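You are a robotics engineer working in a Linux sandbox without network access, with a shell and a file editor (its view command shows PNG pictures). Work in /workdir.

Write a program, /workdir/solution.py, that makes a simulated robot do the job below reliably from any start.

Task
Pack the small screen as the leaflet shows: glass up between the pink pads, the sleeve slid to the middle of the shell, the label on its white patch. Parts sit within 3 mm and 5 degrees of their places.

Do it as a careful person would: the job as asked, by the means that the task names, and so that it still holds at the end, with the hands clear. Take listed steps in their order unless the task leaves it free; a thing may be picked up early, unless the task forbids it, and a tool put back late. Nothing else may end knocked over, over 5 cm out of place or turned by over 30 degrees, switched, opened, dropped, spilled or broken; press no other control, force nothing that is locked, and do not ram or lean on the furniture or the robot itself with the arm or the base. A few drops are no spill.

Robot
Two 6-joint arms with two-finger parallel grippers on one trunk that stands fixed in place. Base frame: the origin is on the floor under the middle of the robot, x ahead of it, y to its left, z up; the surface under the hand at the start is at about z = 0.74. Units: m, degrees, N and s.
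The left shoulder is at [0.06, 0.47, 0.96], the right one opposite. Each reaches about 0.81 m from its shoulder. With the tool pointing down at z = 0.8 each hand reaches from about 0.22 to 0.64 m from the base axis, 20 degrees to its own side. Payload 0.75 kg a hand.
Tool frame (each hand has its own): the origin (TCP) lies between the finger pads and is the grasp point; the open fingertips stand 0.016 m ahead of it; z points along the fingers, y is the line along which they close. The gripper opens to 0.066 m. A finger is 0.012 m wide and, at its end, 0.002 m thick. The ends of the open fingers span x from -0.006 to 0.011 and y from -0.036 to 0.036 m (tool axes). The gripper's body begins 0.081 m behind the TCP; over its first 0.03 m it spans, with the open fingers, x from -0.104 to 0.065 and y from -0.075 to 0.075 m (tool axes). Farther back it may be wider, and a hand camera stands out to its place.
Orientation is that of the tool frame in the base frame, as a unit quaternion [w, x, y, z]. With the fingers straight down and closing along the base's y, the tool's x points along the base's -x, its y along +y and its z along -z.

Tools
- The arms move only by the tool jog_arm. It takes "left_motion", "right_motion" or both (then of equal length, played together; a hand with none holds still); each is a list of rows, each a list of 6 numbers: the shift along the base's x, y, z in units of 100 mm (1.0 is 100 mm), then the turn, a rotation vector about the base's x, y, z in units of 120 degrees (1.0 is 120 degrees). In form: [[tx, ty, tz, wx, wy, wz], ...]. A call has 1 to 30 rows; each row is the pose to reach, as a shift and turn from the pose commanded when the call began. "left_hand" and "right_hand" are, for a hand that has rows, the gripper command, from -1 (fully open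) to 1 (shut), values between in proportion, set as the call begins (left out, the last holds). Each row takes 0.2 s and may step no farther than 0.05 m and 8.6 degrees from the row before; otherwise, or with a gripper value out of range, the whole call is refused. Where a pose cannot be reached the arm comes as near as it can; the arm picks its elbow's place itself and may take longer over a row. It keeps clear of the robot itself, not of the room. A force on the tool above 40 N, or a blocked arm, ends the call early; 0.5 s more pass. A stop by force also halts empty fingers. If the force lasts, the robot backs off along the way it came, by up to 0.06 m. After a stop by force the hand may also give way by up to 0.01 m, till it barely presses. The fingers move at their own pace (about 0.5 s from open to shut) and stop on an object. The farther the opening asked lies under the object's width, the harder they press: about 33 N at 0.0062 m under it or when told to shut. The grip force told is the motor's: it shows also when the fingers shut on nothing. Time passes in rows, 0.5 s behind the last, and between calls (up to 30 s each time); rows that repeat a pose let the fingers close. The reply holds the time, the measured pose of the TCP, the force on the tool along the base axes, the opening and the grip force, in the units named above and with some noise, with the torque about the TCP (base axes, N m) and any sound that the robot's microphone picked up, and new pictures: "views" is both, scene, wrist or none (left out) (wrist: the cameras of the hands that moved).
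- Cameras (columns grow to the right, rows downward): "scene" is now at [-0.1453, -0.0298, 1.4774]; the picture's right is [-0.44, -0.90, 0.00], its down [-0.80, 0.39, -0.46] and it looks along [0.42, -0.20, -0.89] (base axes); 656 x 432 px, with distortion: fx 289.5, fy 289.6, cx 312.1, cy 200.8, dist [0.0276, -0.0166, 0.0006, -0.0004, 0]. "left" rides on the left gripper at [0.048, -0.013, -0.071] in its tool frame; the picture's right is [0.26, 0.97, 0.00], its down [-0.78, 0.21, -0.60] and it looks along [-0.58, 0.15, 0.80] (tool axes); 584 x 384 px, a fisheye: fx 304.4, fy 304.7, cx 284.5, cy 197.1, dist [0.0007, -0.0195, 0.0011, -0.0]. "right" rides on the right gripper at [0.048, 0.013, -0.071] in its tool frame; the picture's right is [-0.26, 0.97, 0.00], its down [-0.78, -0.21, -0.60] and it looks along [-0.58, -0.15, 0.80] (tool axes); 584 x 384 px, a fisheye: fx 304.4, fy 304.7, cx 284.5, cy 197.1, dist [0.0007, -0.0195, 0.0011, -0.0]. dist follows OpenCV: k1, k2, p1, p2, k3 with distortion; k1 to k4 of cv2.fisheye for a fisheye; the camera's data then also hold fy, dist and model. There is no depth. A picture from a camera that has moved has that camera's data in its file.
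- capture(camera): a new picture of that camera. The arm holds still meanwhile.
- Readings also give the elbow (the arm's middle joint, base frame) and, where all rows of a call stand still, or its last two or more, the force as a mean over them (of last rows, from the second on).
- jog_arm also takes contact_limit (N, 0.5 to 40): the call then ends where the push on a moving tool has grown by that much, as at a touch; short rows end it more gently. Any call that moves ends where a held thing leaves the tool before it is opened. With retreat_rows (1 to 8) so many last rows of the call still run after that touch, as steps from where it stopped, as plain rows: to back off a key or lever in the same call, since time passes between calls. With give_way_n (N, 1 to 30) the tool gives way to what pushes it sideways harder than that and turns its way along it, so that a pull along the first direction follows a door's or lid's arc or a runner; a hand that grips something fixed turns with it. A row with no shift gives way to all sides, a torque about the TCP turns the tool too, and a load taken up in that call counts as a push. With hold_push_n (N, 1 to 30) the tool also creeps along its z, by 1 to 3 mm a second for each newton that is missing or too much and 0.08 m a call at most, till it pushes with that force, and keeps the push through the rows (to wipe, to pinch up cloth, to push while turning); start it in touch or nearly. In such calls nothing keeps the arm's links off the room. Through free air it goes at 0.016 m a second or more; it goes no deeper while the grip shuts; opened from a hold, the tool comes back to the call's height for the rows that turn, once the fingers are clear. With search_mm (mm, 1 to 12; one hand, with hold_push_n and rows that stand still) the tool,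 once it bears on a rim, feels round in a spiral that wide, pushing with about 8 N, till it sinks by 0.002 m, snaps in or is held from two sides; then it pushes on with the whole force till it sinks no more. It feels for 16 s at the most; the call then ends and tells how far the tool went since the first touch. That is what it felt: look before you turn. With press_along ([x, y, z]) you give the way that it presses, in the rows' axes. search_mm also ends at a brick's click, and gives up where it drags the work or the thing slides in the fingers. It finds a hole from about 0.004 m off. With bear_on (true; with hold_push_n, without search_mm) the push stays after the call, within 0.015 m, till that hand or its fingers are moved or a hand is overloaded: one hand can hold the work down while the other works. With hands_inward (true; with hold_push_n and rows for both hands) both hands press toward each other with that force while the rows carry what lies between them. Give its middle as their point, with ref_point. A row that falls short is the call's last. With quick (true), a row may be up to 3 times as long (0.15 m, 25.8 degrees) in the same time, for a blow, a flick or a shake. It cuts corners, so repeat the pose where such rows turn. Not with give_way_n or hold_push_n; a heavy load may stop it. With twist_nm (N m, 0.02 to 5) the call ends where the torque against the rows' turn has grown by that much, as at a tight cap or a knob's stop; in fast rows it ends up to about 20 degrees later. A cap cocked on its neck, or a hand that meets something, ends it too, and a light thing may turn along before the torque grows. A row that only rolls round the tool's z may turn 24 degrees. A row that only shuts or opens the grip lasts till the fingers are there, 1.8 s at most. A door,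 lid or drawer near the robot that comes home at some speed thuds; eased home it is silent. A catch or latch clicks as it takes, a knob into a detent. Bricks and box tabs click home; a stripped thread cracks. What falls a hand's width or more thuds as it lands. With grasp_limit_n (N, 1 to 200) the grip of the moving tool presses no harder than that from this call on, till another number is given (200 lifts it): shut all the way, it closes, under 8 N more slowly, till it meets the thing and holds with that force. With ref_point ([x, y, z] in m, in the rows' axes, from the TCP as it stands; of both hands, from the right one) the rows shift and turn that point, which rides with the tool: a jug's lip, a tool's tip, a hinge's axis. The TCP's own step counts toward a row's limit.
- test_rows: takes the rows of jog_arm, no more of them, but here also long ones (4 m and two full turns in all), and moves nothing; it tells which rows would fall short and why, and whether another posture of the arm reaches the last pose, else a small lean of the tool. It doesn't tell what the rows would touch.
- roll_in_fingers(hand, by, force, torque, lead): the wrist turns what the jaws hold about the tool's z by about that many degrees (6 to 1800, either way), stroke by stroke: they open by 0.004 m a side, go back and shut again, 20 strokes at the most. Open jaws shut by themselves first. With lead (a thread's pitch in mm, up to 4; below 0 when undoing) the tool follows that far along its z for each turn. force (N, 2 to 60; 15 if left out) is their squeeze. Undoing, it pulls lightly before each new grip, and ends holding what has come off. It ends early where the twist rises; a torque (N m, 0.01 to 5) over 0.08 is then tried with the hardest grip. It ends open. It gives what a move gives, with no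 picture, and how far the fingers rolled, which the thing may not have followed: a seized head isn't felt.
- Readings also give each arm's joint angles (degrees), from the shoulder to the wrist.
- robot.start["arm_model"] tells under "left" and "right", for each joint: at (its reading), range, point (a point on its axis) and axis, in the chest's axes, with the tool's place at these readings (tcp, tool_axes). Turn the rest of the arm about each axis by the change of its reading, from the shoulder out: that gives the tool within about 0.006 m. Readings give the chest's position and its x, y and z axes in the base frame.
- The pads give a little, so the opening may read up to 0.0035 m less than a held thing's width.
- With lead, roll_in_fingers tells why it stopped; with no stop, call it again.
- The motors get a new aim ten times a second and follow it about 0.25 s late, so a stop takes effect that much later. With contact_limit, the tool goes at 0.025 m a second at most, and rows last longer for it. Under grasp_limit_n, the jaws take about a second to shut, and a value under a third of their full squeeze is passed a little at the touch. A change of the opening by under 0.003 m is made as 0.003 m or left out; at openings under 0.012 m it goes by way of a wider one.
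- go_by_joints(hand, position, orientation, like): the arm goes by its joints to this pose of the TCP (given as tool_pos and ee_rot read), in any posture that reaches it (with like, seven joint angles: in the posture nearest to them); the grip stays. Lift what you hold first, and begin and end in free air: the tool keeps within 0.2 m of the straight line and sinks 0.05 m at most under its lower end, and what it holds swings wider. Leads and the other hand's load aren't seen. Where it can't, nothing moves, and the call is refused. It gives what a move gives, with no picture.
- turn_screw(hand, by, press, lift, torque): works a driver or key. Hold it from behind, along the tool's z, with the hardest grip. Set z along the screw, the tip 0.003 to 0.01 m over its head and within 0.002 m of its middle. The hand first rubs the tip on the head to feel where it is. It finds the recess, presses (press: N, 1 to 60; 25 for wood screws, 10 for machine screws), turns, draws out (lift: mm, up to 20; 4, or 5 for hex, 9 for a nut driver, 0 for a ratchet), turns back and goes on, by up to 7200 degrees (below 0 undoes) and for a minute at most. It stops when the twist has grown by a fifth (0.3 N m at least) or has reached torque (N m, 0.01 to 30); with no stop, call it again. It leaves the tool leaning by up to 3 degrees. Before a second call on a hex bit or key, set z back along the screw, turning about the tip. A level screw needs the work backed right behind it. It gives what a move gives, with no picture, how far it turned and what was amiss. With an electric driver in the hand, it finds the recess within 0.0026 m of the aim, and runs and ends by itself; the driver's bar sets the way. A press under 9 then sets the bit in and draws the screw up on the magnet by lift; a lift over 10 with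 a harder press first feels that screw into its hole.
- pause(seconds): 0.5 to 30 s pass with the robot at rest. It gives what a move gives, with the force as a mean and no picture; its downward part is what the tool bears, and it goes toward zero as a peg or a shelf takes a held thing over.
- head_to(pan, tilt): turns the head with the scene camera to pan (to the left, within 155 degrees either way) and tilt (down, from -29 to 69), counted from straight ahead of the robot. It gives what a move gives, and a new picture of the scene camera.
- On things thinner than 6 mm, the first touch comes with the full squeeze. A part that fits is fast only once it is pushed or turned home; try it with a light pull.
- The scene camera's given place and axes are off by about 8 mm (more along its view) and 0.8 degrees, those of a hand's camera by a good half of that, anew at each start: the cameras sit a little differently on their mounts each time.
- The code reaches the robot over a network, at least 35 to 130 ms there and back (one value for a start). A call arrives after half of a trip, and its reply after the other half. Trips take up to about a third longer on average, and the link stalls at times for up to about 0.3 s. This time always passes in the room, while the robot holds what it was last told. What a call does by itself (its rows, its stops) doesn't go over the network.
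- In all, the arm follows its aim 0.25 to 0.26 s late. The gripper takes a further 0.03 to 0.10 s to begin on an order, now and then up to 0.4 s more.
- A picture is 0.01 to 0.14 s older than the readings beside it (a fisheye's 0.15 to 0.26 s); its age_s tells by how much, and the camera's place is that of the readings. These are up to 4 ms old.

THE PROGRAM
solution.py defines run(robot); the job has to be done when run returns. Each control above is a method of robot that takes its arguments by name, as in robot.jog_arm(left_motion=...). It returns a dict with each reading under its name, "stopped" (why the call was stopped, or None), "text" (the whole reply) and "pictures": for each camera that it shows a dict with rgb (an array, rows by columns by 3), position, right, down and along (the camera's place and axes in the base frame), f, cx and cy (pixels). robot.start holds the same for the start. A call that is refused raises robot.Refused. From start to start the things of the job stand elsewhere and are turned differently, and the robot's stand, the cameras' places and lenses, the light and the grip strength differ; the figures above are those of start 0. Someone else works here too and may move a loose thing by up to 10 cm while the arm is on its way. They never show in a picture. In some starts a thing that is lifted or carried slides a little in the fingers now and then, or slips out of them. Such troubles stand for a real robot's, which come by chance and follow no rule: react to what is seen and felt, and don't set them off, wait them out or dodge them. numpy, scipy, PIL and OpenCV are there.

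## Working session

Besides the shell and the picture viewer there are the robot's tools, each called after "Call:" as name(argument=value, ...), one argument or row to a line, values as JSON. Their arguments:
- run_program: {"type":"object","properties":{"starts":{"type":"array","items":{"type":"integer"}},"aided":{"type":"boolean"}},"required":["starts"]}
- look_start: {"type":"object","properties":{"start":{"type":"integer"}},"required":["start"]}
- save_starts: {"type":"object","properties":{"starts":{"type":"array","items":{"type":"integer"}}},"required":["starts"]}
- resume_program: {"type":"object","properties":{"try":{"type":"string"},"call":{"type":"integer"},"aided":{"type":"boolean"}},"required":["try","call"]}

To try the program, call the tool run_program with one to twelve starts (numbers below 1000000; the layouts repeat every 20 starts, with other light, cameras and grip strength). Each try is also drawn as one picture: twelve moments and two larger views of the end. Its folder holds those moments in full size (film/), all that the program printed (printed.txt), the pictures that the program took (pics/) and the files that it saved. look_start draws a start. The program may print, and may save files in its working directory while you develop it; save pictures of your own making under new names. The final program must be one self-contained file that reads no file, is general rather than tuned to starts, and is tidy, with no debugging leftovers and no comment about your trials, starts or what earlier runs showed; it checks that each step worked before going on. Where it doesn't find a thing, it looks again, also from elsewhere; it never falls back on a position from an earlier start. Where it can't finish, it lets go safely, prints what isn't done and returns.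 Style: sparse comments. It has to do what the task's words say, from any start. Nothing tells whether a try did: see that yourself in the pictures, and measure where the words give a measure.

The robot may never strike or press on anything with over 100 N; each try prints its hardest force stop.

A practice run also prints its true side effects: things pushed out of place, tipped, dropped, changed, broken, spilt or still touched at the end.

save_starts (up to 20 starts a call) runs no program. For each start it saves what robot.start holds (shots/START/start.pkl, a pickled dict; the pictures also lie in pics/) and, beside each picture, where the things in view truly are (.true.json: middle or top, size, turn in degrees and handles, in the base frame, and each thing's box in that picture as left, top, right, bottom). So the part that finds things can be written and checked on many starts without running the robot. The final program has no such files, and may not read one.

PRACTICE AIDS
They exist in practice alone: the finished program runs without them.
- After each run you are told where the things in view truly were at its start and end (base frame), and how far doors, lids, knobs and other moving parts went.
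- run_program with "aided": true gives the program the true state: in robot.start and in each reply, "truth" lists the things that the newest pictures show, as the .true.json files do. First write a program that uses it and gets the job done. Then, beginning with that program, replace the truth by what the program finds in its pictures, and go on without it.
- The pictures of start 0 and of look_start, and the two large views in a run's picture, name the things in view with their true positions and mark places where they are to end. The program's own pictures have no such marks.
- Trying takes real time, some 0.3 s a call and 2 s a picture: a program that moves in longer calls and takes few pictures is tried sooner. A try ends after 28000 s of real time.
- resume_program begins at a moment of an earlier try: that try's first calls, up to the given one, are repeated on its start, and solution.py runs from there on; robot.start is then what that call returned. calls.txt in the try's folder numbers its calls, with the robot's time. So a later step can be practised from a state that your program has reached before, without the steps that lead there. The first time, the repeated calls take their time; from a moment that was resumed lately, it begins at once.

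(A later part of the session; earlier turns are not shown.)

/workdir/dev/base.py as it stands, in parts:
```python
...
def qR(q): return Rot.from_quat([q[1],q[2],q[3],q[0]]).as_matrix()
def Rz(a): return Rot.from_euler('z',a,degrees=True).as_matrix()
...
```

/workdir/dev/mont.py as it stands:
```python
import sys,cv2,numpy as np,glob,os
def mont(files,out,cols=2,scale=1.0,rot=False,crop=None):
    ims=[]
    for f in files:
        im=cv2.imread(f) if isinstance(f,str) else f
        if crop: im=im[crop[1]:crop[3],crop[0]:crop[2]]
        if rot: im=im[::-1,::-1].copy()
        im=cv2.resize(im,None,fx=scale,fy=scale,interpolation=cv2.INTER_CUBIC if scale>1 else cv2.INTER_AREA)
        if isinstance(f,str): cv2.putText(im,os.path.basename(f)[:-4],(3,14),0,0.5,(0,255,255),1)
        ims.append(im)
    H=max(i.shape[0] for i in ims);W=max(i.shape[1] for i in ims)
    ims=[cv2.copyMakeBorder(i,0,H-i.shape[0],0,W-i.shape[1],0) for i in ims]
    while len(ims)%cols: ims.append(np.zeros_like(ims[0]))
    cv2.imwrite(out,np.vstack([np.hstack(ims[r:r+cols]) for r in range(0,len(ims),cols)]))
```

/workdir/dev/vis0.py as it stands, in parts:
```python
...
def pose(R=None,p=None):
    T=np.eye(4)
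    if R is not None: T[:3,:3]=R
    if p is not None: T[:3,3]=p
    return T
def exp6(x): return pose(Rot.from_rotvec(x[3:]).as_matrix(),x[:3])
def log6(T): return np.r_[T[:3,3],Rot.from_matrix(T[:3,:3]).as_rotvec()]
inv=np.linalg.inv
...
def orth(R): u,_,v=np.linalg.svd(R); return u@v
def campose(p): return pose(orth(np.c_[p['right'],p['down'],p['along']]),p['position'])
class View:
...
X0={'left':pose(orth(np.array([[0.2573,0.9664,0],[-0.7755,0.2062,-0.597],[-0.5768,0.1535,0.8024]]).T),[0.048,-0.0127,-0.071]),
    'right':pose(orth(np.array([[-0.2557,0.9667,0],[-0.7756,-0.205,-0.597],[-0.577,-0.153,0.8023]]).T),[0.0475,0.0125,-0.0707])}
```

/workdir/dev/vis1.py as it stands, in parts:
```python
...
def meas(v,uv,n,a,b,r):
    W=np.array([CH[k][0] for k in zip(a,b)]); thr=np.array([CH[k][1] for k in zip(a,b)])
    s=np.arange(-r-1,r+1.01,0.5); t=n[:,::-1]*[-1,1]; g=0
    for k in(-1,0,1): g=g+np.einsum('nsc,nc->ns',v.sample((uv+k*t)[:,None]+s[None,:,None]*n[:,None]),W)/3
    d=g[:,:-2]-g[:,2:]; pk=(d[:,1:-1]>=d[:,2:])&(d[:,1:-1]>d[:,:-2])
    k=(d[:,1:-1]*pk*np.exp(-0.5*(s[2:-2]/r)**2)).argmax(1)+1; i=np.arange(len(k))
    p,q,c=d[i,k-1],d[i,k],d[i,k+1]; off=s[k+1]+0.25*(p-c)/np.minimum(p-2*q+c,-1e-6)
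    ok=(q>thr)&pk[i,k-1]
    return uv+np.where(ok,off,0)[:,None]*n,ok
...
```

View /workdir/v/a.png

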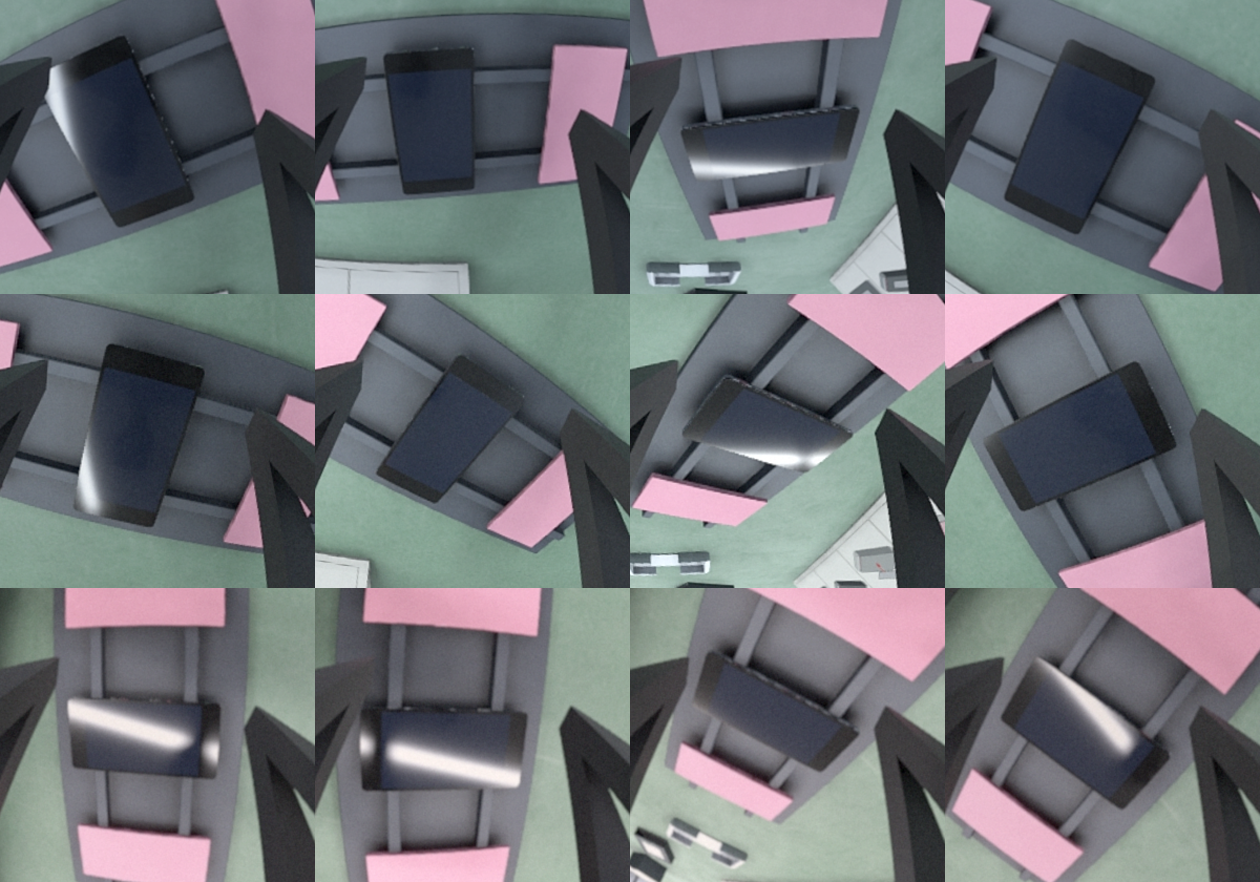

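```bash
cd /workdir/dev; cat > k3.py <<'E'
from vis1 import *
np.set_printoptions(precision=5)
for h in X0:
  for st in(0,2,13):
    x=[];k=[]
    for tag,hh,p,R,r in pickle.load(open(f'../runs/004_start{st}/D.pkl','rb')):
        if 'pic' in r and hh==h: x.append(log6(inv(X0[h])@inv(pose(qR(r[h+'_ee_rot']),r[h+'_tool_pos']))@campose(r['pic'])))
    x=np.array(x); print(h,st,(np.median(x,0)*1000).round(2),(x.std(0)*1000).round(2))
    m=X0[h]@exp6(np.median(x,0)); print(m[:3,3],Rot.from_matrix(m[:3,:3]).as_rotvec())
E
python3 k3.py; python3 - <<'E'
import cv2,numpy as np,pickle,json,sys
sys.path.insert(0,'/workdir/dev')
from vis1 import *
# leaflet geometry from the scene picture of starts 1 and 15
for st,pts in((15,[(261,103),(392,92),(384,186),(275,195)]),):
    s=pickle.load(open(f'/workdir/shots/{st}/start.pkl','rb')); p=s['pictures']['scene']; T=campose(p)
    u=cv2.undistortPoints(np.array(pts,float)[:,None],np.array([[p['f'],0,p['cx']],[0,p['fy'],p['cy']],[0,0,1]]),p['dist'])[:,0]
    d=np.c_[u,np.ones(4)]@T[:3,:3].T; z=np.array([1.005,1.005,.74,.74]); P=T[:3,3]+d*((z-T[2,3])/d[:,2])[:,None]
    t=[t for t in json.load(open(f'/workdir/shots/{st}/pics/000_scene.true.json'))['things'] if 'leaf' in t['name']][0]
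    print((P-t['centre'])@Rz(t['yaw']))
E
```

```text
left 0 [ 0.1  -0.09 -0.08  0.93 -0.7   1.01] [0.17 0.16 0.16 0.71 0.74 0.78]
[ 0.04814 -0.01263 -0.07101] [-0.54324 -0.41799  1.2644 ]
left 2 [ 0.13 -0.12 -0.04 -0.06  0.31  0.61] [0.13 0.23 0.18 0.94 0.97 0.77]
[ 0.04815 -0.01261 -0.07096] [-0.54459 -0.41788  1.26355]
left 13 [ 0.06 -0.27 -0.05  1.13 -1.56  0.29] [0.22 0.16 0.14 1.04 1.31 1.05]
[ 0.04825 -0.01271 -0.07088] [-0.54235 -0.41875  1.26401]
right 0 [-0.09 -0.02  0.07  0.54 -0.24  0.37] [0.49 0.25 0.21 0.75 0.91 0.95]
[ 0.0475   0.01241 -0.07064] [-0.4479  -0.58237  1.75941]
right 2 [-0.41 -0.27 -0.12 -0.33  0.51 -0.34] [0.32 0.38 0.24 1.05 1.08 0.84]
[ 0.04789  0.01218 -0.07064] [-0.44889 -0.58272  1.75829]
right 13 [-0.42  0.05  0.36  1.46  0.44 -0.37] [0.56 0.37 0.26 0.92 1.37 1.13]
[ 0.04737  0.01203 -0.07044] [-0.44757 -0.58115  1.75869]
[[-0.2017  0.0549  0.132 ]
 [ 0.2235  0.0186  0.132 ]
 [ 0.1841 -0.154  -0.133 ]
 [-0.2106 -0.1041 -0.133 ]]
```

```bash
mkdir -p /workdir/src; cd /workdir/src; cat > p1_geometry.py <<'E'
"""Packs the small screen: pad, screen and pad into the shell, the sleeve over it, the label on top.

Parts are located by fitting their outlines to the hand cameras' pictures. The same fits calibrate
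the arms' joint offsets, and the fingers in view calibrate the cameras' mounts.
"""
import itertools

import cv2
import numpy as np
from scipy.spatial import ConvexHull
from scipy.spatial.transform import Rotation

MM = 0.001
DEG = np.pi / 180
TABLE_Z = 0.74
inv = np.linalg.inv
norm = np.linalg.norm


class Trouble(Exception):
    """A step that cannot go on as planned."""


# ---------------------------------------------------------------- geometry

def shift(x=0.0, y=0.0, z=0.0):
    T = np.eye(4)
    T[:3, 3] = x, y, z
    return T


def turn(axis, degrees):
    c, s = np.cos(degrees * DEG), np.sin(degrees * DEG)
    i, j = {"x": (1, 2), "y": (2, 0), "z": (0, 1)}[axis]
    T = np.eye(4)
    T[i, i], T[i, j], T[j, i], T[j, j] = c, -s, s, c
    return T


def flat(x, y, yaw, z=TABLE_Z):
    return shift(x, y, z) @ turn("z", yaw)


def yaw_of(T):
    return np.arctan2(T[1, 0], T[0, 0]) / DEG


def tilt_of(T):
    return np.arccos(np.clip(T[2, 2], -1, 1)) / DEG


def wrap(angle, period=360):
    return (angle + period / 2) % period - period / 2


def from_twist(x):
    T = shift(*x[:3])
    T[:3, :3] = cv2.Rodrigues(np.array(x[3:], float))[0]
    return T


def to_twist(T):
    return np.r_[T[:3, 3], Rotation.from_matrix(T[:3, :3]).as_rotvec()]


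def blend(A, B, f):
    return A @ from_twist(f * to_twist(inv(A) @ B))


def carry(T, points):
    return np.asarray(points) @ T[:3, :3].T + T[:3, 3]


def unit(v):
    return v / (norm(v, axis=-1, keepdims=True) + 1e-12)


def slopes(f, size, step=1e-6):
    """Value and Jacobian of f at zero."""
    value = f(np.zeros(size))
    return value, np.array([(f(step * d) - value) / step for d in np.eye(size)]).T


def box(x0, x1, y0, y1, z0, z1):
    return np.array(list(itertools.product((x0, x1), (y0, y1), (z0, z1))), float)


def rounded(half_x, half_y, radius, z0, z1):
    cut = radius * 0.6
    return np.vstack([box(-half_x, half_x, cut - half_y, half_y - cut, z0, z1),
                      box(cut - half_x, half_x - cut, -half_y, half_y, z0, z1)])


class Body:
    """Convex pieces (corners in mm, each with a colour) and points along their edges."""

    def __init__(self, pieces, gap=3):
        self.planes, points, tangents = [], [], []
        self.colours = np.array([colour for _, colour in pieces] + [GROUND])
        self.corners = np.vstack([corners for corners, _ in pieces]) * MM
        for corners, _ in pieces:
            hull = ConvexHull(corners)
            planes = np.unique(hull.equations.round(6), axis=0)
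            self.planes.append(planes * [1, 1, 1, MM])
            touch = np.abs(corners @ planes[:, :3].T + planes[:, 3]) < 0.01
            for i, j in itertools.combinations(hull.vertices, 2):
                edge = corners[j] - corners[i]
                if (touch[i] & touch[j]).sum() > 1 and norm(edge) > 4.5:
                    n = int(np.ceil(norm(edge) / gap))
                    points += [corners[i] + edge * (k + 0.5) / n for k in range(n)]
                    tangents += [unit(edge)] * n
        self.points, self.tangents = np.array(points) * MM, np.array(tangents)

    def cast(self, T, rays):
        """Depth and colour where the rays of a camera meet the body, which it sees at T."""
        eye, rays = inv(T)[:3, 3], rays @ T[:3, :3]
        depths = []
        for planes in self.planes:
            rate = rays @ planes[:, :3].T + 1e-12
            t = -(planes[:, :3] @ eye + planes[:, 3]) / rate
            enter, leave = np.where(rate < 0, t, 0).max(1), np.where(rate > 0, t, FAR).min(1)
            depths.append(np.where(enter < leave, enter, FAR + 1))
        depths = np.array(depths + [np.full(len(rays), FAR)])
        return depths.min(0), self.colours[depths.argmin(0)]

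    def distance(self, T, points):
        """A lower bound of the distance of the points from the body at T."""
        local = carry(inv(T), points)
        return np.min([(local @ p[:, :3].T + p[:, 3]).max(-1) for p in self.planes], axis=0)


# ---------------------------------------------------------------- the things, each with its origin under its middle

FAR = 9.0
GROUND, GREY, PINK, DARK, BLACK, NAVY, LINER, WHITE = range(8)
FLOOR, PAD_H, SCREEN_H, SHELL_H, SLEEVE_H, RIB_H, BLOCK_H = np.array([2, 4, 3.6, 14, 17.2, 14, 45.2]) * MM
SHELL_HALF, SLEEVE_HALF, LABEL_HALF, LABEL_OUT = np.array([56.8, 48, 25, 27]) * MM


def shell_pieces():
    pieces = [(box(-17, 17, -24.4, 24.4, 0, 2), GREY)]
    nose = np.vstack([box(49.8, 52.7, -28.3, 28.3, 0, 14), box(56.8, 56.8, -25.6, 25.6, 2, 12)[:4]])
    for end in (1, -1):
        pieces += [(nose * [end, 1, 1], GREY), (box(17, 49.8, -25.2, 25.2, 0, 2) * [end, 1, 1], GREY)]
        pieces += [(box(17, 49.8, 25.2, 28.3, 0, 14) * [end, side, 1], GREY) for side in (1, -1)]
    return pieces


SHELL = Body(shell_pieces())
PAD = Body([(box(-49, 49, -24.5, 24.5, 1, 4), PINK)])
SCREEN = Body([(rounded(49, 24.5, 5, 0.5, 3.6), BLACK), (box(-38.5, 38.5, -23, 23, 3, 3.62), NAVY)])
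SLEEVE = Body([(box(-48, 48, -29.8, 29.8, 0, 17.2), DARK), (box(-29, 29, -18, 18, 16, 17.22), WHITE)])
REST = Body([(box(-65, 65, -145, 145, 0, 4), DARK)]
            + [(box(x - 3.5, x + 3.5, -140, 140, 4, 14), DARK) for x in (-27, 27)], gap=5)
BLOCK_PIECES = [(np.vstack([rounded(35, 35, 4, 3, 42), box(-32, 32, -32, 32, 0, 45)]), DARK),
                (box(-32, 32, -32, 32, 44, 45.1), LINER)]
BLOCK = Body(BLOCK_PIECES + [(box(-52, -2, -13, 13, 45.05, 45.3), WHITE)])
LEAFLET = Body([(np.vstack([box(0, 200, -215, 215, 0, 1), box(135, 160, -215, 215, 268, 269)]), WHITE)], gap=50)
TRUNK = Body([(box(-300, 165, -630, 630, 755, 835), DARK)]
             + [(box(-30, 135, y - 75, y + 75, 835, 915), DARK) for y in (-470, 470)], gap=500)

TIP = shift(3.5 * MM, 0, 15.7 * MM)
OPEN = 0.066


def hand_body(width, gap=12):
    """The gripper in its tool frame."""
    tip = np.vstack([box(-2, 9, 0, 2, 16, 16)[::2], box(-24, 24, 0, 22, -42, -42)[::2]])
    pieces = [piece + [0, width / MM / 2, 0] for piece in (tip, box(-25, 30, 0, 26, -78, -36))]
    pieces += [piece * [1, -1, 1] for piece in pieces]
    pieces += [box(-23, 23, -76, 76, -102, -76), box(-36, 28, -32, 32, -225, -100),
               box(-110, -36, -25, 25, -132, -93), box(22, 65, -27, 27, -90, -62)]
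    return Body([(piece, DARK) for piece in pieces], gap)


def finger_shade(width):
    """What the fingers may hide from their own camera."""
    tip = np.vstack([box(-3, 10, -0.7, 3, 17, 17)[::2], box(-27, 28, 0, 30, -50, -50)[::2], [[20, 23, -30]]])
    pieces = [piece + [0, width / MM / 2, 0] for piece in (tip, box(-20, 30, 0, 42, -80, -32))]
    return Body([(piece * [1, side, 1], DARK) for piece in pieces for side in (1, -1)], gap=100)
E
cat > p2_vision.py <<'E'


# ---------------------------------------------------------------- pictures

LIGHT, MAGENTA, RED, BLUE = np.array([[1 / 3, 1 / 3, 1 / 3], [0.5, -1, 0.5], [1, -1, 0], [-1, 0, 1]])
# For the colours inside and outside an edge: the channel that falls across it, and the least fall.
EDGES = {(GREY, GROUND): (MAGENTA, 2.5), (PINK, GROUND): (RED, 7), (DARK, GROUND): (-LIGHT, 6),
         (BLACK, GROUND): (-LIGHT, 3), (NAVY, BLACK): (BLUE, 2.5), (WHITE, DARK): (LIGHT, 12),
         (LINER, DARK): (LIGHT, 12), (WHITE, GROUND): (LIGHT, 8), (WHITE, LINER): (BLUE, 6)}


def ramp(x, low, high):
    return np.clip((x - low) / (high - low), 0, 1)


class View:
    """A picture, its lens, and its camera's pose in the base frame."""

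    def __init__(self, picture):
        self.image = cv2.GaussianBlur(np.asarray(picture["rgb"], np.float32), (0, 0), 0.7)
        self.focal = np.array([picture["f"], picture.get("fy", picture["f"])])
        self.centre = np.array([picture["cx"], picture["cy"]])
        self.fisheye = picture.get("model") == "fisheye"
        self.angles = np.linspace(0, 1.5 if self.fisheye else 1.02, 1500)
        r = self.angles if self.fisheye else np.tan(self.angles)
        terms = list(picture.get("dist", []))[:4 if self.fisheye else 2]
        self.radii = r * (1 + sum(k * r ** (2 * i + 2) for i, k in enumerate(terms)))
        u, _, vt = np.linalg.svd(np.c_[picture["right"], picture["down"], picture["along"]])
        self.pose = shift(*picture["position"])
        self.pose[:3, :3] = u @ vt
        self.blockers = []
        self._colours = None

    def pixels(self, points):
        off_axis = np.arctan2(norm(points[..., :2], axis=-1), points[..., 2])
        radius = np.interp(off_axis, self.angles, self.radii, right=FAR)
        return unit(points[..., :2]) * radius[..., None] * self.focal + self.centre

    def rays(self, pixels):
        plane = (pixels - self.centre) / self.focal
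        off_axis = np.interp(norm(plane, axis=-1), self.radii, self.angles)[..., None]
        return np.concatenate([unit(plane) * np.sin(off_axis), np.cos(off_axis)], -1)

    def within(self, pixels, margin=4):
        height, width = self.image.shape[:2]
        inside = (pixels > margin).all(-1) & (pixels < [width - 1 - margin, height - 1 - margin]).all(-1)
        return inside & (norm(pixels - self.centre, axis=-1) < 285) if self.fisheye else inside

    def sample(self, pixels, image=None):
        u, v = np.moveaxis(pixels.astype(np.float32), -1, 0)
        return cv2.remap(self.image if image is None else image, u, v, cv2.INTER_LINEAR,
                         borderMode=cv2.BORDER_REPLICATE)

    def sees(self, points):
        """Which points (camera frame) lie in the picture with no known body before them."""
        seen = self.within(self.pixels(points))
        for body, T in self.blockers:
            seen[seen] = body.cast(T, unit(points[seen]))[0] > norm(points[seen], axis=-1) - MM
        return seen

    def colour(self, name):
        """How well each pixel fits a colour, judged against the green of the table."""
        if self._colours is None:
            logs = np.log(self.image + 8)
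            green, lit = -(logs @ MAGENTA), self.image[..., 1] > 45
            level = np.percentile(cv2.blur(green, (7, 7))[lit], 96) if lit.any() else 0.2
            table = lit & (cv2.blur(green, (7, 7)) > 0.65 * level)
            base = np.median(logs[table], 0) if table.any() else np.log([100, 125, 110])
            logs = logs - base
            light, red = logs @ LIGHT, logs @ RED
            grey = logs @ MAGENTA / max(-(base @ MAGENTA), 0.1)
            yellow = -(logs @ BLUE)
            pink = ramp(red, 0.33, 0.48) * ramp(grey, 1.3, 1.9) * ramp(yellow, 0.9, 0.7) * ramp(light, -0.6, -0.4)
            dark = ramp(light, -0.25, -0.5) * ramp(grey, 0.2, 0.45)
            bright = ramp(light, 0.1, 0.3) * (1 - pink)
            self._colours = {
                "pink": pink, "dark": dark, "bright": bright,
                "black": ramp(light, -0.65, -1.0),
                "navy": ramp(-yellow, 0.08, 0.2) * ramp(light, -0.2, -0.5),
                "grey": ramp(grey, 0.4, 0.65) * ramp(light, -0.35, -0.1) * (1 - pink),
                "table": ramp(grey, 0.6, 0.35) * ramp(light, -0.9, -0.6) * ramp(yellow, 0.3, 0.2)}
            self._colours = {k: v.astype(np.float32) for k, v in self._colours.items()}
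        return self._colours[name]

    def share(self, name, points):
        """The share of the visible points (camera frame) that show a colour, and how many are visible."""
        points = points[self.sees(points)]
        if not len(points):
            return 0.0, 0
        return float(self.sample(self.pixels(points)[None], self.colour(name)).mean()), len(points)


def find_edges(view, pixels, normals, channels, least, reach):
    """Where the channels fall most steeply along the normals, within reach pixels."""
    steps = np.arange(-reach - 1, reach + 1.01, 0.5)
    across = pixels[:, None] + steps[:, None] * normals[:, None]
    along = (normals[:, ::-1] * [-1, 1])[:, None]
    profile = np.einsum("nsc,nc->ns", sum(view.sample(across + k * along) for k in (-1, 0, 1)) / 3, channels)
    fall = profile[:, :-2] - profile[:, 2:]
    peak = (fall[:, 1:-1] >= fall[:, 2:]) & (fall[:, 1:-1] > fall[:, :-2])
    k = (fall[:, 1:-1] * peak * np.exp(-0.5 * (steps[2:-2] / reach) ** 2)).argmax(1)
    rows = np.arange(len(k))
    before, at, after = fall[rows, k], fall[rows, k + 1], fall[rows, k + 2]
    offset = steps[k + 2] + 0.25 * (before - after) / np.minimum(before - 2 * at + after, -1e-6)
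    found = peak[rows, k] & (at > least)
    return pixels + np.where(found, offset, 0)[:, None] * normals, found


def outline(view, body, T):
    """The body's visible colour edges: points, pixels, outward normals, channels and least falls."""
    seen = carry(T, body.points)
    pixels, depth = view.pixels(seen), norm(seen, axis=1)
    normals = unit(view.pixels(carry(T, body.points + 0.1 * MM * body.tangents)) - pixels)[:, ::-1] * [-1, 1]
    keep = view.within(pixels) & (body.cast(T, unit(seen))[0] > depth - MM)
    points, pixels, normals, depth = body.points[keep], pixels[keep], normals[keep], depth[keep]
    far_a, a, b, far_b = (body.cast(T, view.rays(pixels + k * normals))[1] for k in (-1.5, -0.15, 0.15, 1.5))
    pairs = list(zip(np.maximum(a, b), np.minimum(a, b)))
    keep = (far_a == a) & (far_b == b) & np.array([pair in EDGES for pair in pairs], bool)
    for other, there in view.blockers:
        for k in (-3, 3):
            behind = other.cast(there, view.rays(pixels + k * normals))[0]
            keep &= behind > np.where(np.maximum(a, b) == GREY, FAR - 1, depth - MM)
    normals = np.where((a < b)[:, None], -normals, normals)
    rules = [EDGES[pair] for pair, kept in zip(pairs, keep) if kept]
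    return (points[keep], pixels[keep], normals[keep],
            np.array([r[0] for r in rules]).reshape(-1, 3), np.array([r[1] for r in rules]))


def slide_search(view, body, T, reach, swing):
    """The pose near T, slid and turned in its own plane, whose outline has most edges under it."""
    points, _, normals, channels, least = outline(view, body, T)
    if len(points) < 12:
        return T
    pixel = norm(T[:3, 3]) / view.focal[0]
    step = max(2.5 * pixel, reach / 16)
    grid = np.mgrid[-reach:reach + step / 2:step, -reach:reach + step / 2:step, 0:1].reshape(3, -1).T
    side = normals * max(2.5, step / pixel)
    best, best_score = T, -np.inf
    for yaw in np.arange(-swing, swing + 1, 3):
        pixels = view.pixels(carry(T, carry(turn("z", yaw), points) + grid[:, None]))
        fall = ((view.sample(pixels - side) - view.sample(pixels + side)) * channels).sum(-1) / least
        score = (np.clip(fall, -1, 3.5) * view.within(pixels)).sum(1)
        if score.max() > best_score:
            best, best_score = T @ shift(*grid[score.argmax()]) @ turn("z", yaw), score.max()
    return best


class Fit:
    """A body's pose in a camera's frame, fitted to the edges near a guess with the given covariance."""

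    def __init__(self, view, body, guess, spread, reaches=(7, 5, 3, 2, 2)):
        self.T, self.quality, self.count, self.information = guess, 0.0, 0, np.zeros((6, 6))
        prior = inv(spread)
        for reach in reaches:
            points, pixels, normals, channels, least = outline(view, body, self.T)
            if len(points) < 12:
                self.quality, self.count = 0.0, 0
                return
            edges, found = find_edges(view, pixels, normals, channels, least, reach)
            for _ in range(3):
                miss, J = slopes(lambda x: ((view.pixels(carry(self.T @ from_twist(x), points)) - edges)
                                            * normals).sum(1), 6)
                weight = found / ((0.25 * reach) ** 2 + miss ** 2)
                self.information = J.T @ (J * weight[:, None])
                pull = J.T @ (weight * miss)
                off = to_twist(inv(guess) @ self.T)
                self.T = self.T @ from_twist(-np.linalg.solve(self.information + prior, pull + prior @ off))
            self.pixels, self.hits = pixels, found & (np.abs(miss) < 1)
            self.quality, self.count = self.hits.mean(), len(points)
        # The step that the edges alone would still ask for, free of the prior's pull.
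        self.rest = -np.linalg.solve(self.information + 0.01 * prior, pull)


def spread_of(x, y, z, tilt, yaw):
    return np.diag(np.array([x * MM, y * MM, z * MM, tilt * DEG, tilt * DEG, yaw * DEG]) ** 2)


# A look is a height and zones: colours, weight, outer and inner rectangle (x0, x1, y0, y1 in mm).
def centred(half_x, half_y):
    return -half_x, half_x, -half_y, half_y


LOOKS = {
    "pad": (0.012, [(("pink",), 1, centred(46, 22), None), (("pink",), -0.8, centred(62, 38), centred(53, 29))]),
    "screen": (0.012, [(("black", "navy"), 1, centred(46, 22), None),
                       (("black", "navy"), -0.8, centred(60, 36), centred(53, 29)),
                       (("pink", "table"), -0.6, centred(46, 22), None)]),
    "shell": (0.008, [(("grey",), 1, centred(52, 23), None), (("table",), 0.7, centred(75, 47), centred(65, 37))]),
    "loaded": (0.010, [(("grey", "pink", "black", "navy"), 0.6, centred(52, 23), None),
                       (("grey",), 0.5, centred(56, 28), centred(50, 25)),
                       (("table",), 0.7, centred(75, 47), centred(65, 37))]),
    "sleeve": (SLEEVE_H, [(("bright",), 0.8, centred(26, 15), None), (("dark",), 1, centred(46, 28), centred(33, 21)),
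                          (("table",), 0.4, centred(72, 54), centred(62, 44))]),
    "block": (BLOCK_H, [(("bright",), 1, centred(29, 29), None), (("bright",), 0.3, (-50, -36, -10, 10), None),
                        (("bright",), -0.8, centred(48, 48), centred(37, 37)),
                        (("dark",), 0.15, centred(48, 48), centred(35, 35))]),
    "rest": (0.008, [(("dark", "pink"), 1, centred(60, 140), None),
                     (("table",), 0.6, centred(90, 170), centred(74, 154))]),
    "leaflet": (0.0, [(("grey",), 1, (8, 90, -200, 200), None), (("table",), 1, (-40, -10, -200, 200), None),
                      (("table",), 0.5, (0, 40, -290, 290), (-10, 50, -240, 240))]),
}


def candidates(view, look, area, count=1, yaws=range(0, 180, 6), cell=2.5 * MM):
    """The best places for a look in the picture, seen from above: (score, x, y, yaw)."""
    height, zones = LOOKS[look]
    half = int(max(np.hypot(*np.abs(z[2]).reshape(2, 2).max(1)) for z in zones) * MM / cell) + 1
    xs = np.arange(area[0] - half * cell, area[1] + half * cell, cell)
    ys = np.arange(area[2] - half * cell, area[3] + half * cell, cell)
    ground = np.stack(np.meshgrid(xs, ys, [TABLE_Z + height], indexing="ij"), -1)[:, :, 0]
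    seen = carry(inv(view.pose), ground)
    pixels, known = view.pixels(seen), view.sees(seen) & (norm(seen, axis=-1) < (0.45 if view.fisheye else 2))
    maps = [(2 * view.sample(pixels, np.max([view.colour(c) for c in z[0]], 0)) - 1) * known for z in zones]
    kernel = np.stack(np.mgrid[-half:half + 1, -half:half + 1], -1) * cell / MM
    scores = []
    for yaw in yaws:
        x, y = np.moveaxis(kernel @ turn("z", yaw)[:2, :2], -1, 0)
        total = 0
        for (_, weight, *rectangles), image in zip(zones, maps):
            outer, inner = (np.zeros(x.shape, bool) if r is None else (x > r[0]) & (x < r[1]) & (y > r[2]) & (y < r[3])
                            for r in rectangles)
            mask = (outer & ~inner).astype(np.float32)
            total = total + cv2.matchTemplate(image.astype(np.float32), mask, cv2.TM_CCORR) * weight / mask.sum()
        scores.append(total / sum(abs(z[1]) for z in zones))
    best, best_yaw = np.max(scores, 0), np.argmax(scores, 0)
    xs, ys, found = xs[half:-half], ys[half:-half], []
    for _ in range(count):
        i, j = np.unravel_index(best.argmax(), best.shape)
        found.append((float(best[i, j]), xs[i], ys[j], yaws[best_yaw[i, j]]))
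        best[np.hypot(xs[:, None] - xs[i], ys - ys[j]) < 0.04] = -1
    return found


# Straight outline edges of a finger (mm, y from its gripping face): tip, far side, back.
FINGER_EDGES = (((6.2, 0, 16.03), (0.6, 0, 15.61), 6, 1), ((-2.83, 0.41, 11.38), (-21.85, 5.72, -40.96), 25, 1),
                ((9.12, 3.15, 12.97), (16.37, 19.0, -23.24), 25, -1))


def fit_mount(shots, nominal):
    """The camera's pose in the tool frame, from its views of the fingers: [(view, opening)]."""
    points = np.vstack([np.linspace(a, b, n) for a, b, n, _ in FINGER_EDGES]) * MM
    tangents = np.vstack([[unit(np.subtract(b, a))] * n for a, b, n, _ in FINGER_EDGES]) * 0.1 * MM
    outward = np.concatenate([[side * sign] * n for side in (1, -1) for _, _, n, sign in FINGER_EDGES])

    def edges_of(view, width, mount, offset=0):
        one = points + offset + [0, width / 2, 0]
        return view.pixels(carry(inv(mount), np.vstack([one, one * [1, -1, 1]])))

    def normals_of(view, width, mount):
        ahead = edges_of(view, width, mount, tangents) - edges_of(view, width, mount)
        return unit(ahead)[:, ::-1] * [-1, 1] * outward[:, None]

    def contrast(mount):
        view, width = shots[0]
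        pixels = edges_of(view, width, mount)[None]
        return np.minimum((view.sample(pixels + side) - view.sample(pixels - side)) @ LIGHT, 30).sum()

    side = 4 * normals_of(*shots[0], nominal)
    grid = np.mgrid[-10:11:2, -10:11:2, -18:19:3].reshape(3, -1).T * MM
    mount = max((nominal @ shift(*d) for d in grid), key=contrast)
    prior = inv(spread_of(3, 3, 6.5, 0.3, 0.3))
    for reach in (10, 6, 4, 2, 2):
        marks = []
        for view, width in shots:
            pixels, normals = edges_of(view, width, mount), normals_of(view, width, mount)
            edges, found = find_edges(view, pixels, normals, np.tile(-LIGHT, (len(pixels), 1)), 8, reach)
            marks.append((edges, normals, found & view.within(pixels)))
        found = np.concatenate([m[2] for m in marks])
        for _ in range(3):
            miss, J = slopes(lambda x: np.concatenate([((edges_of(*shot, mount @ from_twist(x)) - m[0]) * m[1]).sum(1)
                                                       for shot, m in zip(shots, marks)]), 6)
            weight = found / ((0.2 * reach) ** 2 + miss ** 2)
            pull = J.T @ (weight * miss) + prior @ to_twist(inv(nominal) @ mount)
            mount = mount @ from_twist(-np.linalg.solve(J.T @ (J * weight[:, None]) + prior, pull))
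    return mount, (found & (np.abs(miss) < 0.7)).mean()
E
cd ../dev; cat > lib.py <<'E'
import glob,pickle,json,sys,time
for _f in sorted(glob.glob('/workdir/src/p*.py')): exec(compile(open(_f).read(),_f,'exec'))
from mont import mont
np.set_printoptions(precision=2,suppress=True,linewidth=170)
def truth(st):
    T={}
    for c in ['scene','left','right']:
        for t in json.load(open(f'/workdir/shots/{st}/pics/000_{c}.true.json'))['things']: T[(t['name'],tuple(t['centre']))]=t
    return list(T.values())
def draw(v,f,scale=2,half=110):
    im=cv2.resize(np.clip(v.image,0,255).astype(np.uint8)[...,::-1],None,fx=scale,fy=scale,interpolation=cv2.INTER_CUBIC)
    for u,ok in zip(f.pixels,f.hits):
        cv2.circle(im,tuple(((u+.5)*scale-.5).round().astype(int).tolist()),1,(0,255,0) if ok else (0,0,255),-1)
    c=(f.pixels.mean(0)*scale).astype(int); im=cv2.copyMakeBorder(im,600,600,600,600,0); h=int(half*scale)
    return im[c[1]+600-h:c[1]+600+h,c[0]+600-h:c[0]+600+h]
E
cat > t1.py <<'E'
from lib import *
N={'pad':'foam pad','screen':'small phone screen','shell':'moulded screen shell','sleeve':'card sleeve','block':'label block','rest':'ribbed pad rest','leaflet':'sleeve leaflet'}
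for st in range(20):
    s=pickle.load(open(f'../shots/{st}/start.pkl','rb')); v=View(s['pictures']['scene']); v.blockers=[(TRUNK,inv(v.pose))]; T=truth(st); line=f'{st:2d}'; t0=time.time()
    for k,n in N.items():
        c=candidates(v,k,(0.18,0.75,-0.62,0.62),3 if k=='pad' else 2,**({'yaws':range(-72,73,4),'cell':.005} if k=='leaflet' else {'yaws':range(-90,91,6)} if k=='block' else {}))
        if k=='leaflet':
            sc,x,y,yaw=c[0]; p=flat(x,y,yaw)@shift(0.097); v.blockers.append((LEAFLET,inv(v.pose)@flat(x,y,yaw))); c[0]=(sc,p[0,3],p[1,3],yaw)
        ts=[t for t in T if t['name']==n]
        if not ts: line+=' | ?'; continue
        sc,x,y,yaw=c[1 if k=='pad' else 0]; t=min(ts,key=lambda t:np.hypot(t['centre'][0]-x,t['centre'][1]-y))
        line+=' | %s %.2f/%.2f %3.0f %3.0f'%(k[:3],sc,c[-1][0],1000*np.hypot(t['centre'][0]-x,t['centre'][1]-y),wrap(yaw-t['yaw']-(90 if k in('block','rest','leaflet') else 0),180))
    print(line,'%.1f'%(time.time()-t0))
E
python3 t1.py
```

```text
 0 | pad 0.95/0.45  25   1 | scr 0.85/0.73  24   1 | she 0.98/0.72  22   4 | sle 0.39/0.37 156 -39 | blo 0.75/0.70  20   4 | res 0.92/0.67  17   1 | lea 0.81/0.73  25   2 2.0
 1 | pad 0.99/0.45  26   3 | scr 0.91/0.71  23  -3 | she 0.67/0.64  30   9 | sle 0.45/0.41 236  -5 | blo 0.82/0.69  26   2 | res 0.83/0.58  20  -3 | lea 0.91/0.88  33   2 2.0
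 2 | pad 0.96/0.45  15  -2 | scr 0.78/0.78 333 -62 | she 0.98/0.60  13   1 | sle 0.60/0.41  16   2 | blo 0.78/0.72  21   1 | res 0.97/0.73   9  -2 | lea 0.76/0.75  67   8 2.0
 3 | pad 0.98/0.47  33   3 | scr 0.74/0.72 649 -75 | she 0.99/0.59  24   1 | sle 0.54/0.34  22   2 | blo 0.82/0.76  19   4 | res 0.97/0.74  31   3 | ? 2.0
 4 | pad 0.97/0.42   8   0 | scr 0.88/0.76  10   0 | she 1.00/0.59   9   0 | sle 0.53/0.39   8  -2 | blo 0.83/0.75  11   4 | res 0.92/0.68  16   0 | lea 0.78/0.72  15  -1 2.0
 5 | pad 1.00/0.47  12   1 | scr 0.82/0.79  18   1 | she 0.98/0.63  16   2 | sle 0.56/0.42  13  -2 | blo 0.72/0.65   3   5 | res 0.96/0.70  23   1 | lea 0.77/0.75  26  -1 2.0
 6 | pad 0.98/0.46  14   2 | scr 0.81/0.78  15   2 | she 1.00/0.61  15   0 | sle 0.51/0.40  18   4 | blo 0.83/0.68  19  -1 | res 0.96/0.70  11   2 | lea 0.92/0.85  31   2 2.0
 7 | pad 0.52/0.47  10   4 | scr 0.76/0.72  10  -2 | she 0.97/0.65   6  -2 | sle 0.62/0.39   7  -2 | blo 0.84/0.62   7   4 | res 0.90/0.67  10  -2 | lea 0.88/0.83  33   1 2.0
 8 | pad 0.74/0.45  32   9 | scr 0.78/0.74 454 -15 | she 0.71/0.64  20   6 | sle 0.45/0.42  20  -2 | blo 0.84/0.63  33   1 | res 0.79/0.62  14   3 | lea 0.90/0.88  44   3 2.0
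 9 | pad 0.89/0.41  11   2 | scr 0.80/0.77  16  -4 | she 1.00/0.64   5  -1 | sle 0.57/0.35  13  -2 | blo 0.82/0.71  10  -1 | ? | lea 0.89/0.85  11  -2 2.0
10 | pad 0.99/0.47  31  -3 | scr 0.77/0.75 359  15 | she 1.00/0.60  29  -2 | sle 0.67/0.39  26  -4 | blo 0.82/0.69  30   1 | res 0.96/0.71  29  -3 | lea 0.86/0.76  28  -1 2.0
11 | pad 0.98/0.44  25   2 | scr 0.81/0.75  24   2 | she 0.99/0.60  16   1 | sle 0.67/0.41  17   2 | blo 0.75/0.70  15  -1 | res 0.95/0.70  18  -4 | lea 0.75/0.69  20   3 2.0
12 | pad 0.97/0.48  11   3 | scr 0.82/0.72  12  -3 | she 0.99/0.64   7  -5 | sle 0.51/0.41   4   1 | blo 0.82/0.68   9   4 | res 0.93/0.69  12  -3 | lea 0.89/0.82  11   0 1.8
13 | pad 0.97/0.42  16  -2 | scr 0.74/0.73  17  -2 | she 1.00/0.64  25   0 | sle 0.67/0.40  32   2 | blo 0.75/0.61  34   0 | res 0.83/0.61  19  -2 | lea 0.84/0.81  42  -1 1.9
14 | pad 1.00/0.46  10   0 | scr 0.82/0.72  13   0 | she 1.00/0.63  10  -3 | sle 0.57/0.37  15   2 | blo 0.84/0.68  16  -2 | res 0.92/0.68  16   0 | lea 0.79/0.76  60  -7 1.9
15 | pad 0.95/0.46  12  -3 | scr 0.89/0.77  12  -3 | she 1.00/0.62  16  -2 | sle 0.61/0.40  23   2 | blo 0.84/0.70  23  -2 | res 0.87/0.63  13  -3 | lea 0.90/0.87  23  -2 1.9
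16 | pad 0.96/0.45  16  -1 | scr 0.77/0.75 361  23 | she 0.98/0.63  15   4 | sle 0.68/0.39  15  -1 | blo 0.80/0.66  16   3 | res 0.95/0.70  12  -1 | lea 0.89/0.84  17   0 1.9
17 | pad 0.98/0.45  11   2 | scr 0.77/0.76  11   2 | she 0.98/0.64  14  -3 | sle 0.51/0.41  11  -1 | blo 0.83/0.74  23  -1 | res 0.97/0.72   3   2 | lea 0.83/0.73  24   1 1.9
18 | pad 0.98/0.47  20   2 | scr 0.80/0.70  12   2 | she 0.95/0.61   9  -4 | sle 0.45/0.37  11   0 | blo 0.83/0.61  13  -1 | res 0.80/0.60   8  -4 | lea 0.90/0.88  13  -2 1.8
19 | pad 0.98/0.48  15  -2 | scr 0.85/0.78  14  -2 | she 0.98/0.59  10   2 | sle 0.64/0.40  12   2 | blo 0.83/0.70  13  -1 | res 0.94/0.69  13  -2 | lea 0.78/0.74  12   2 1.8
```

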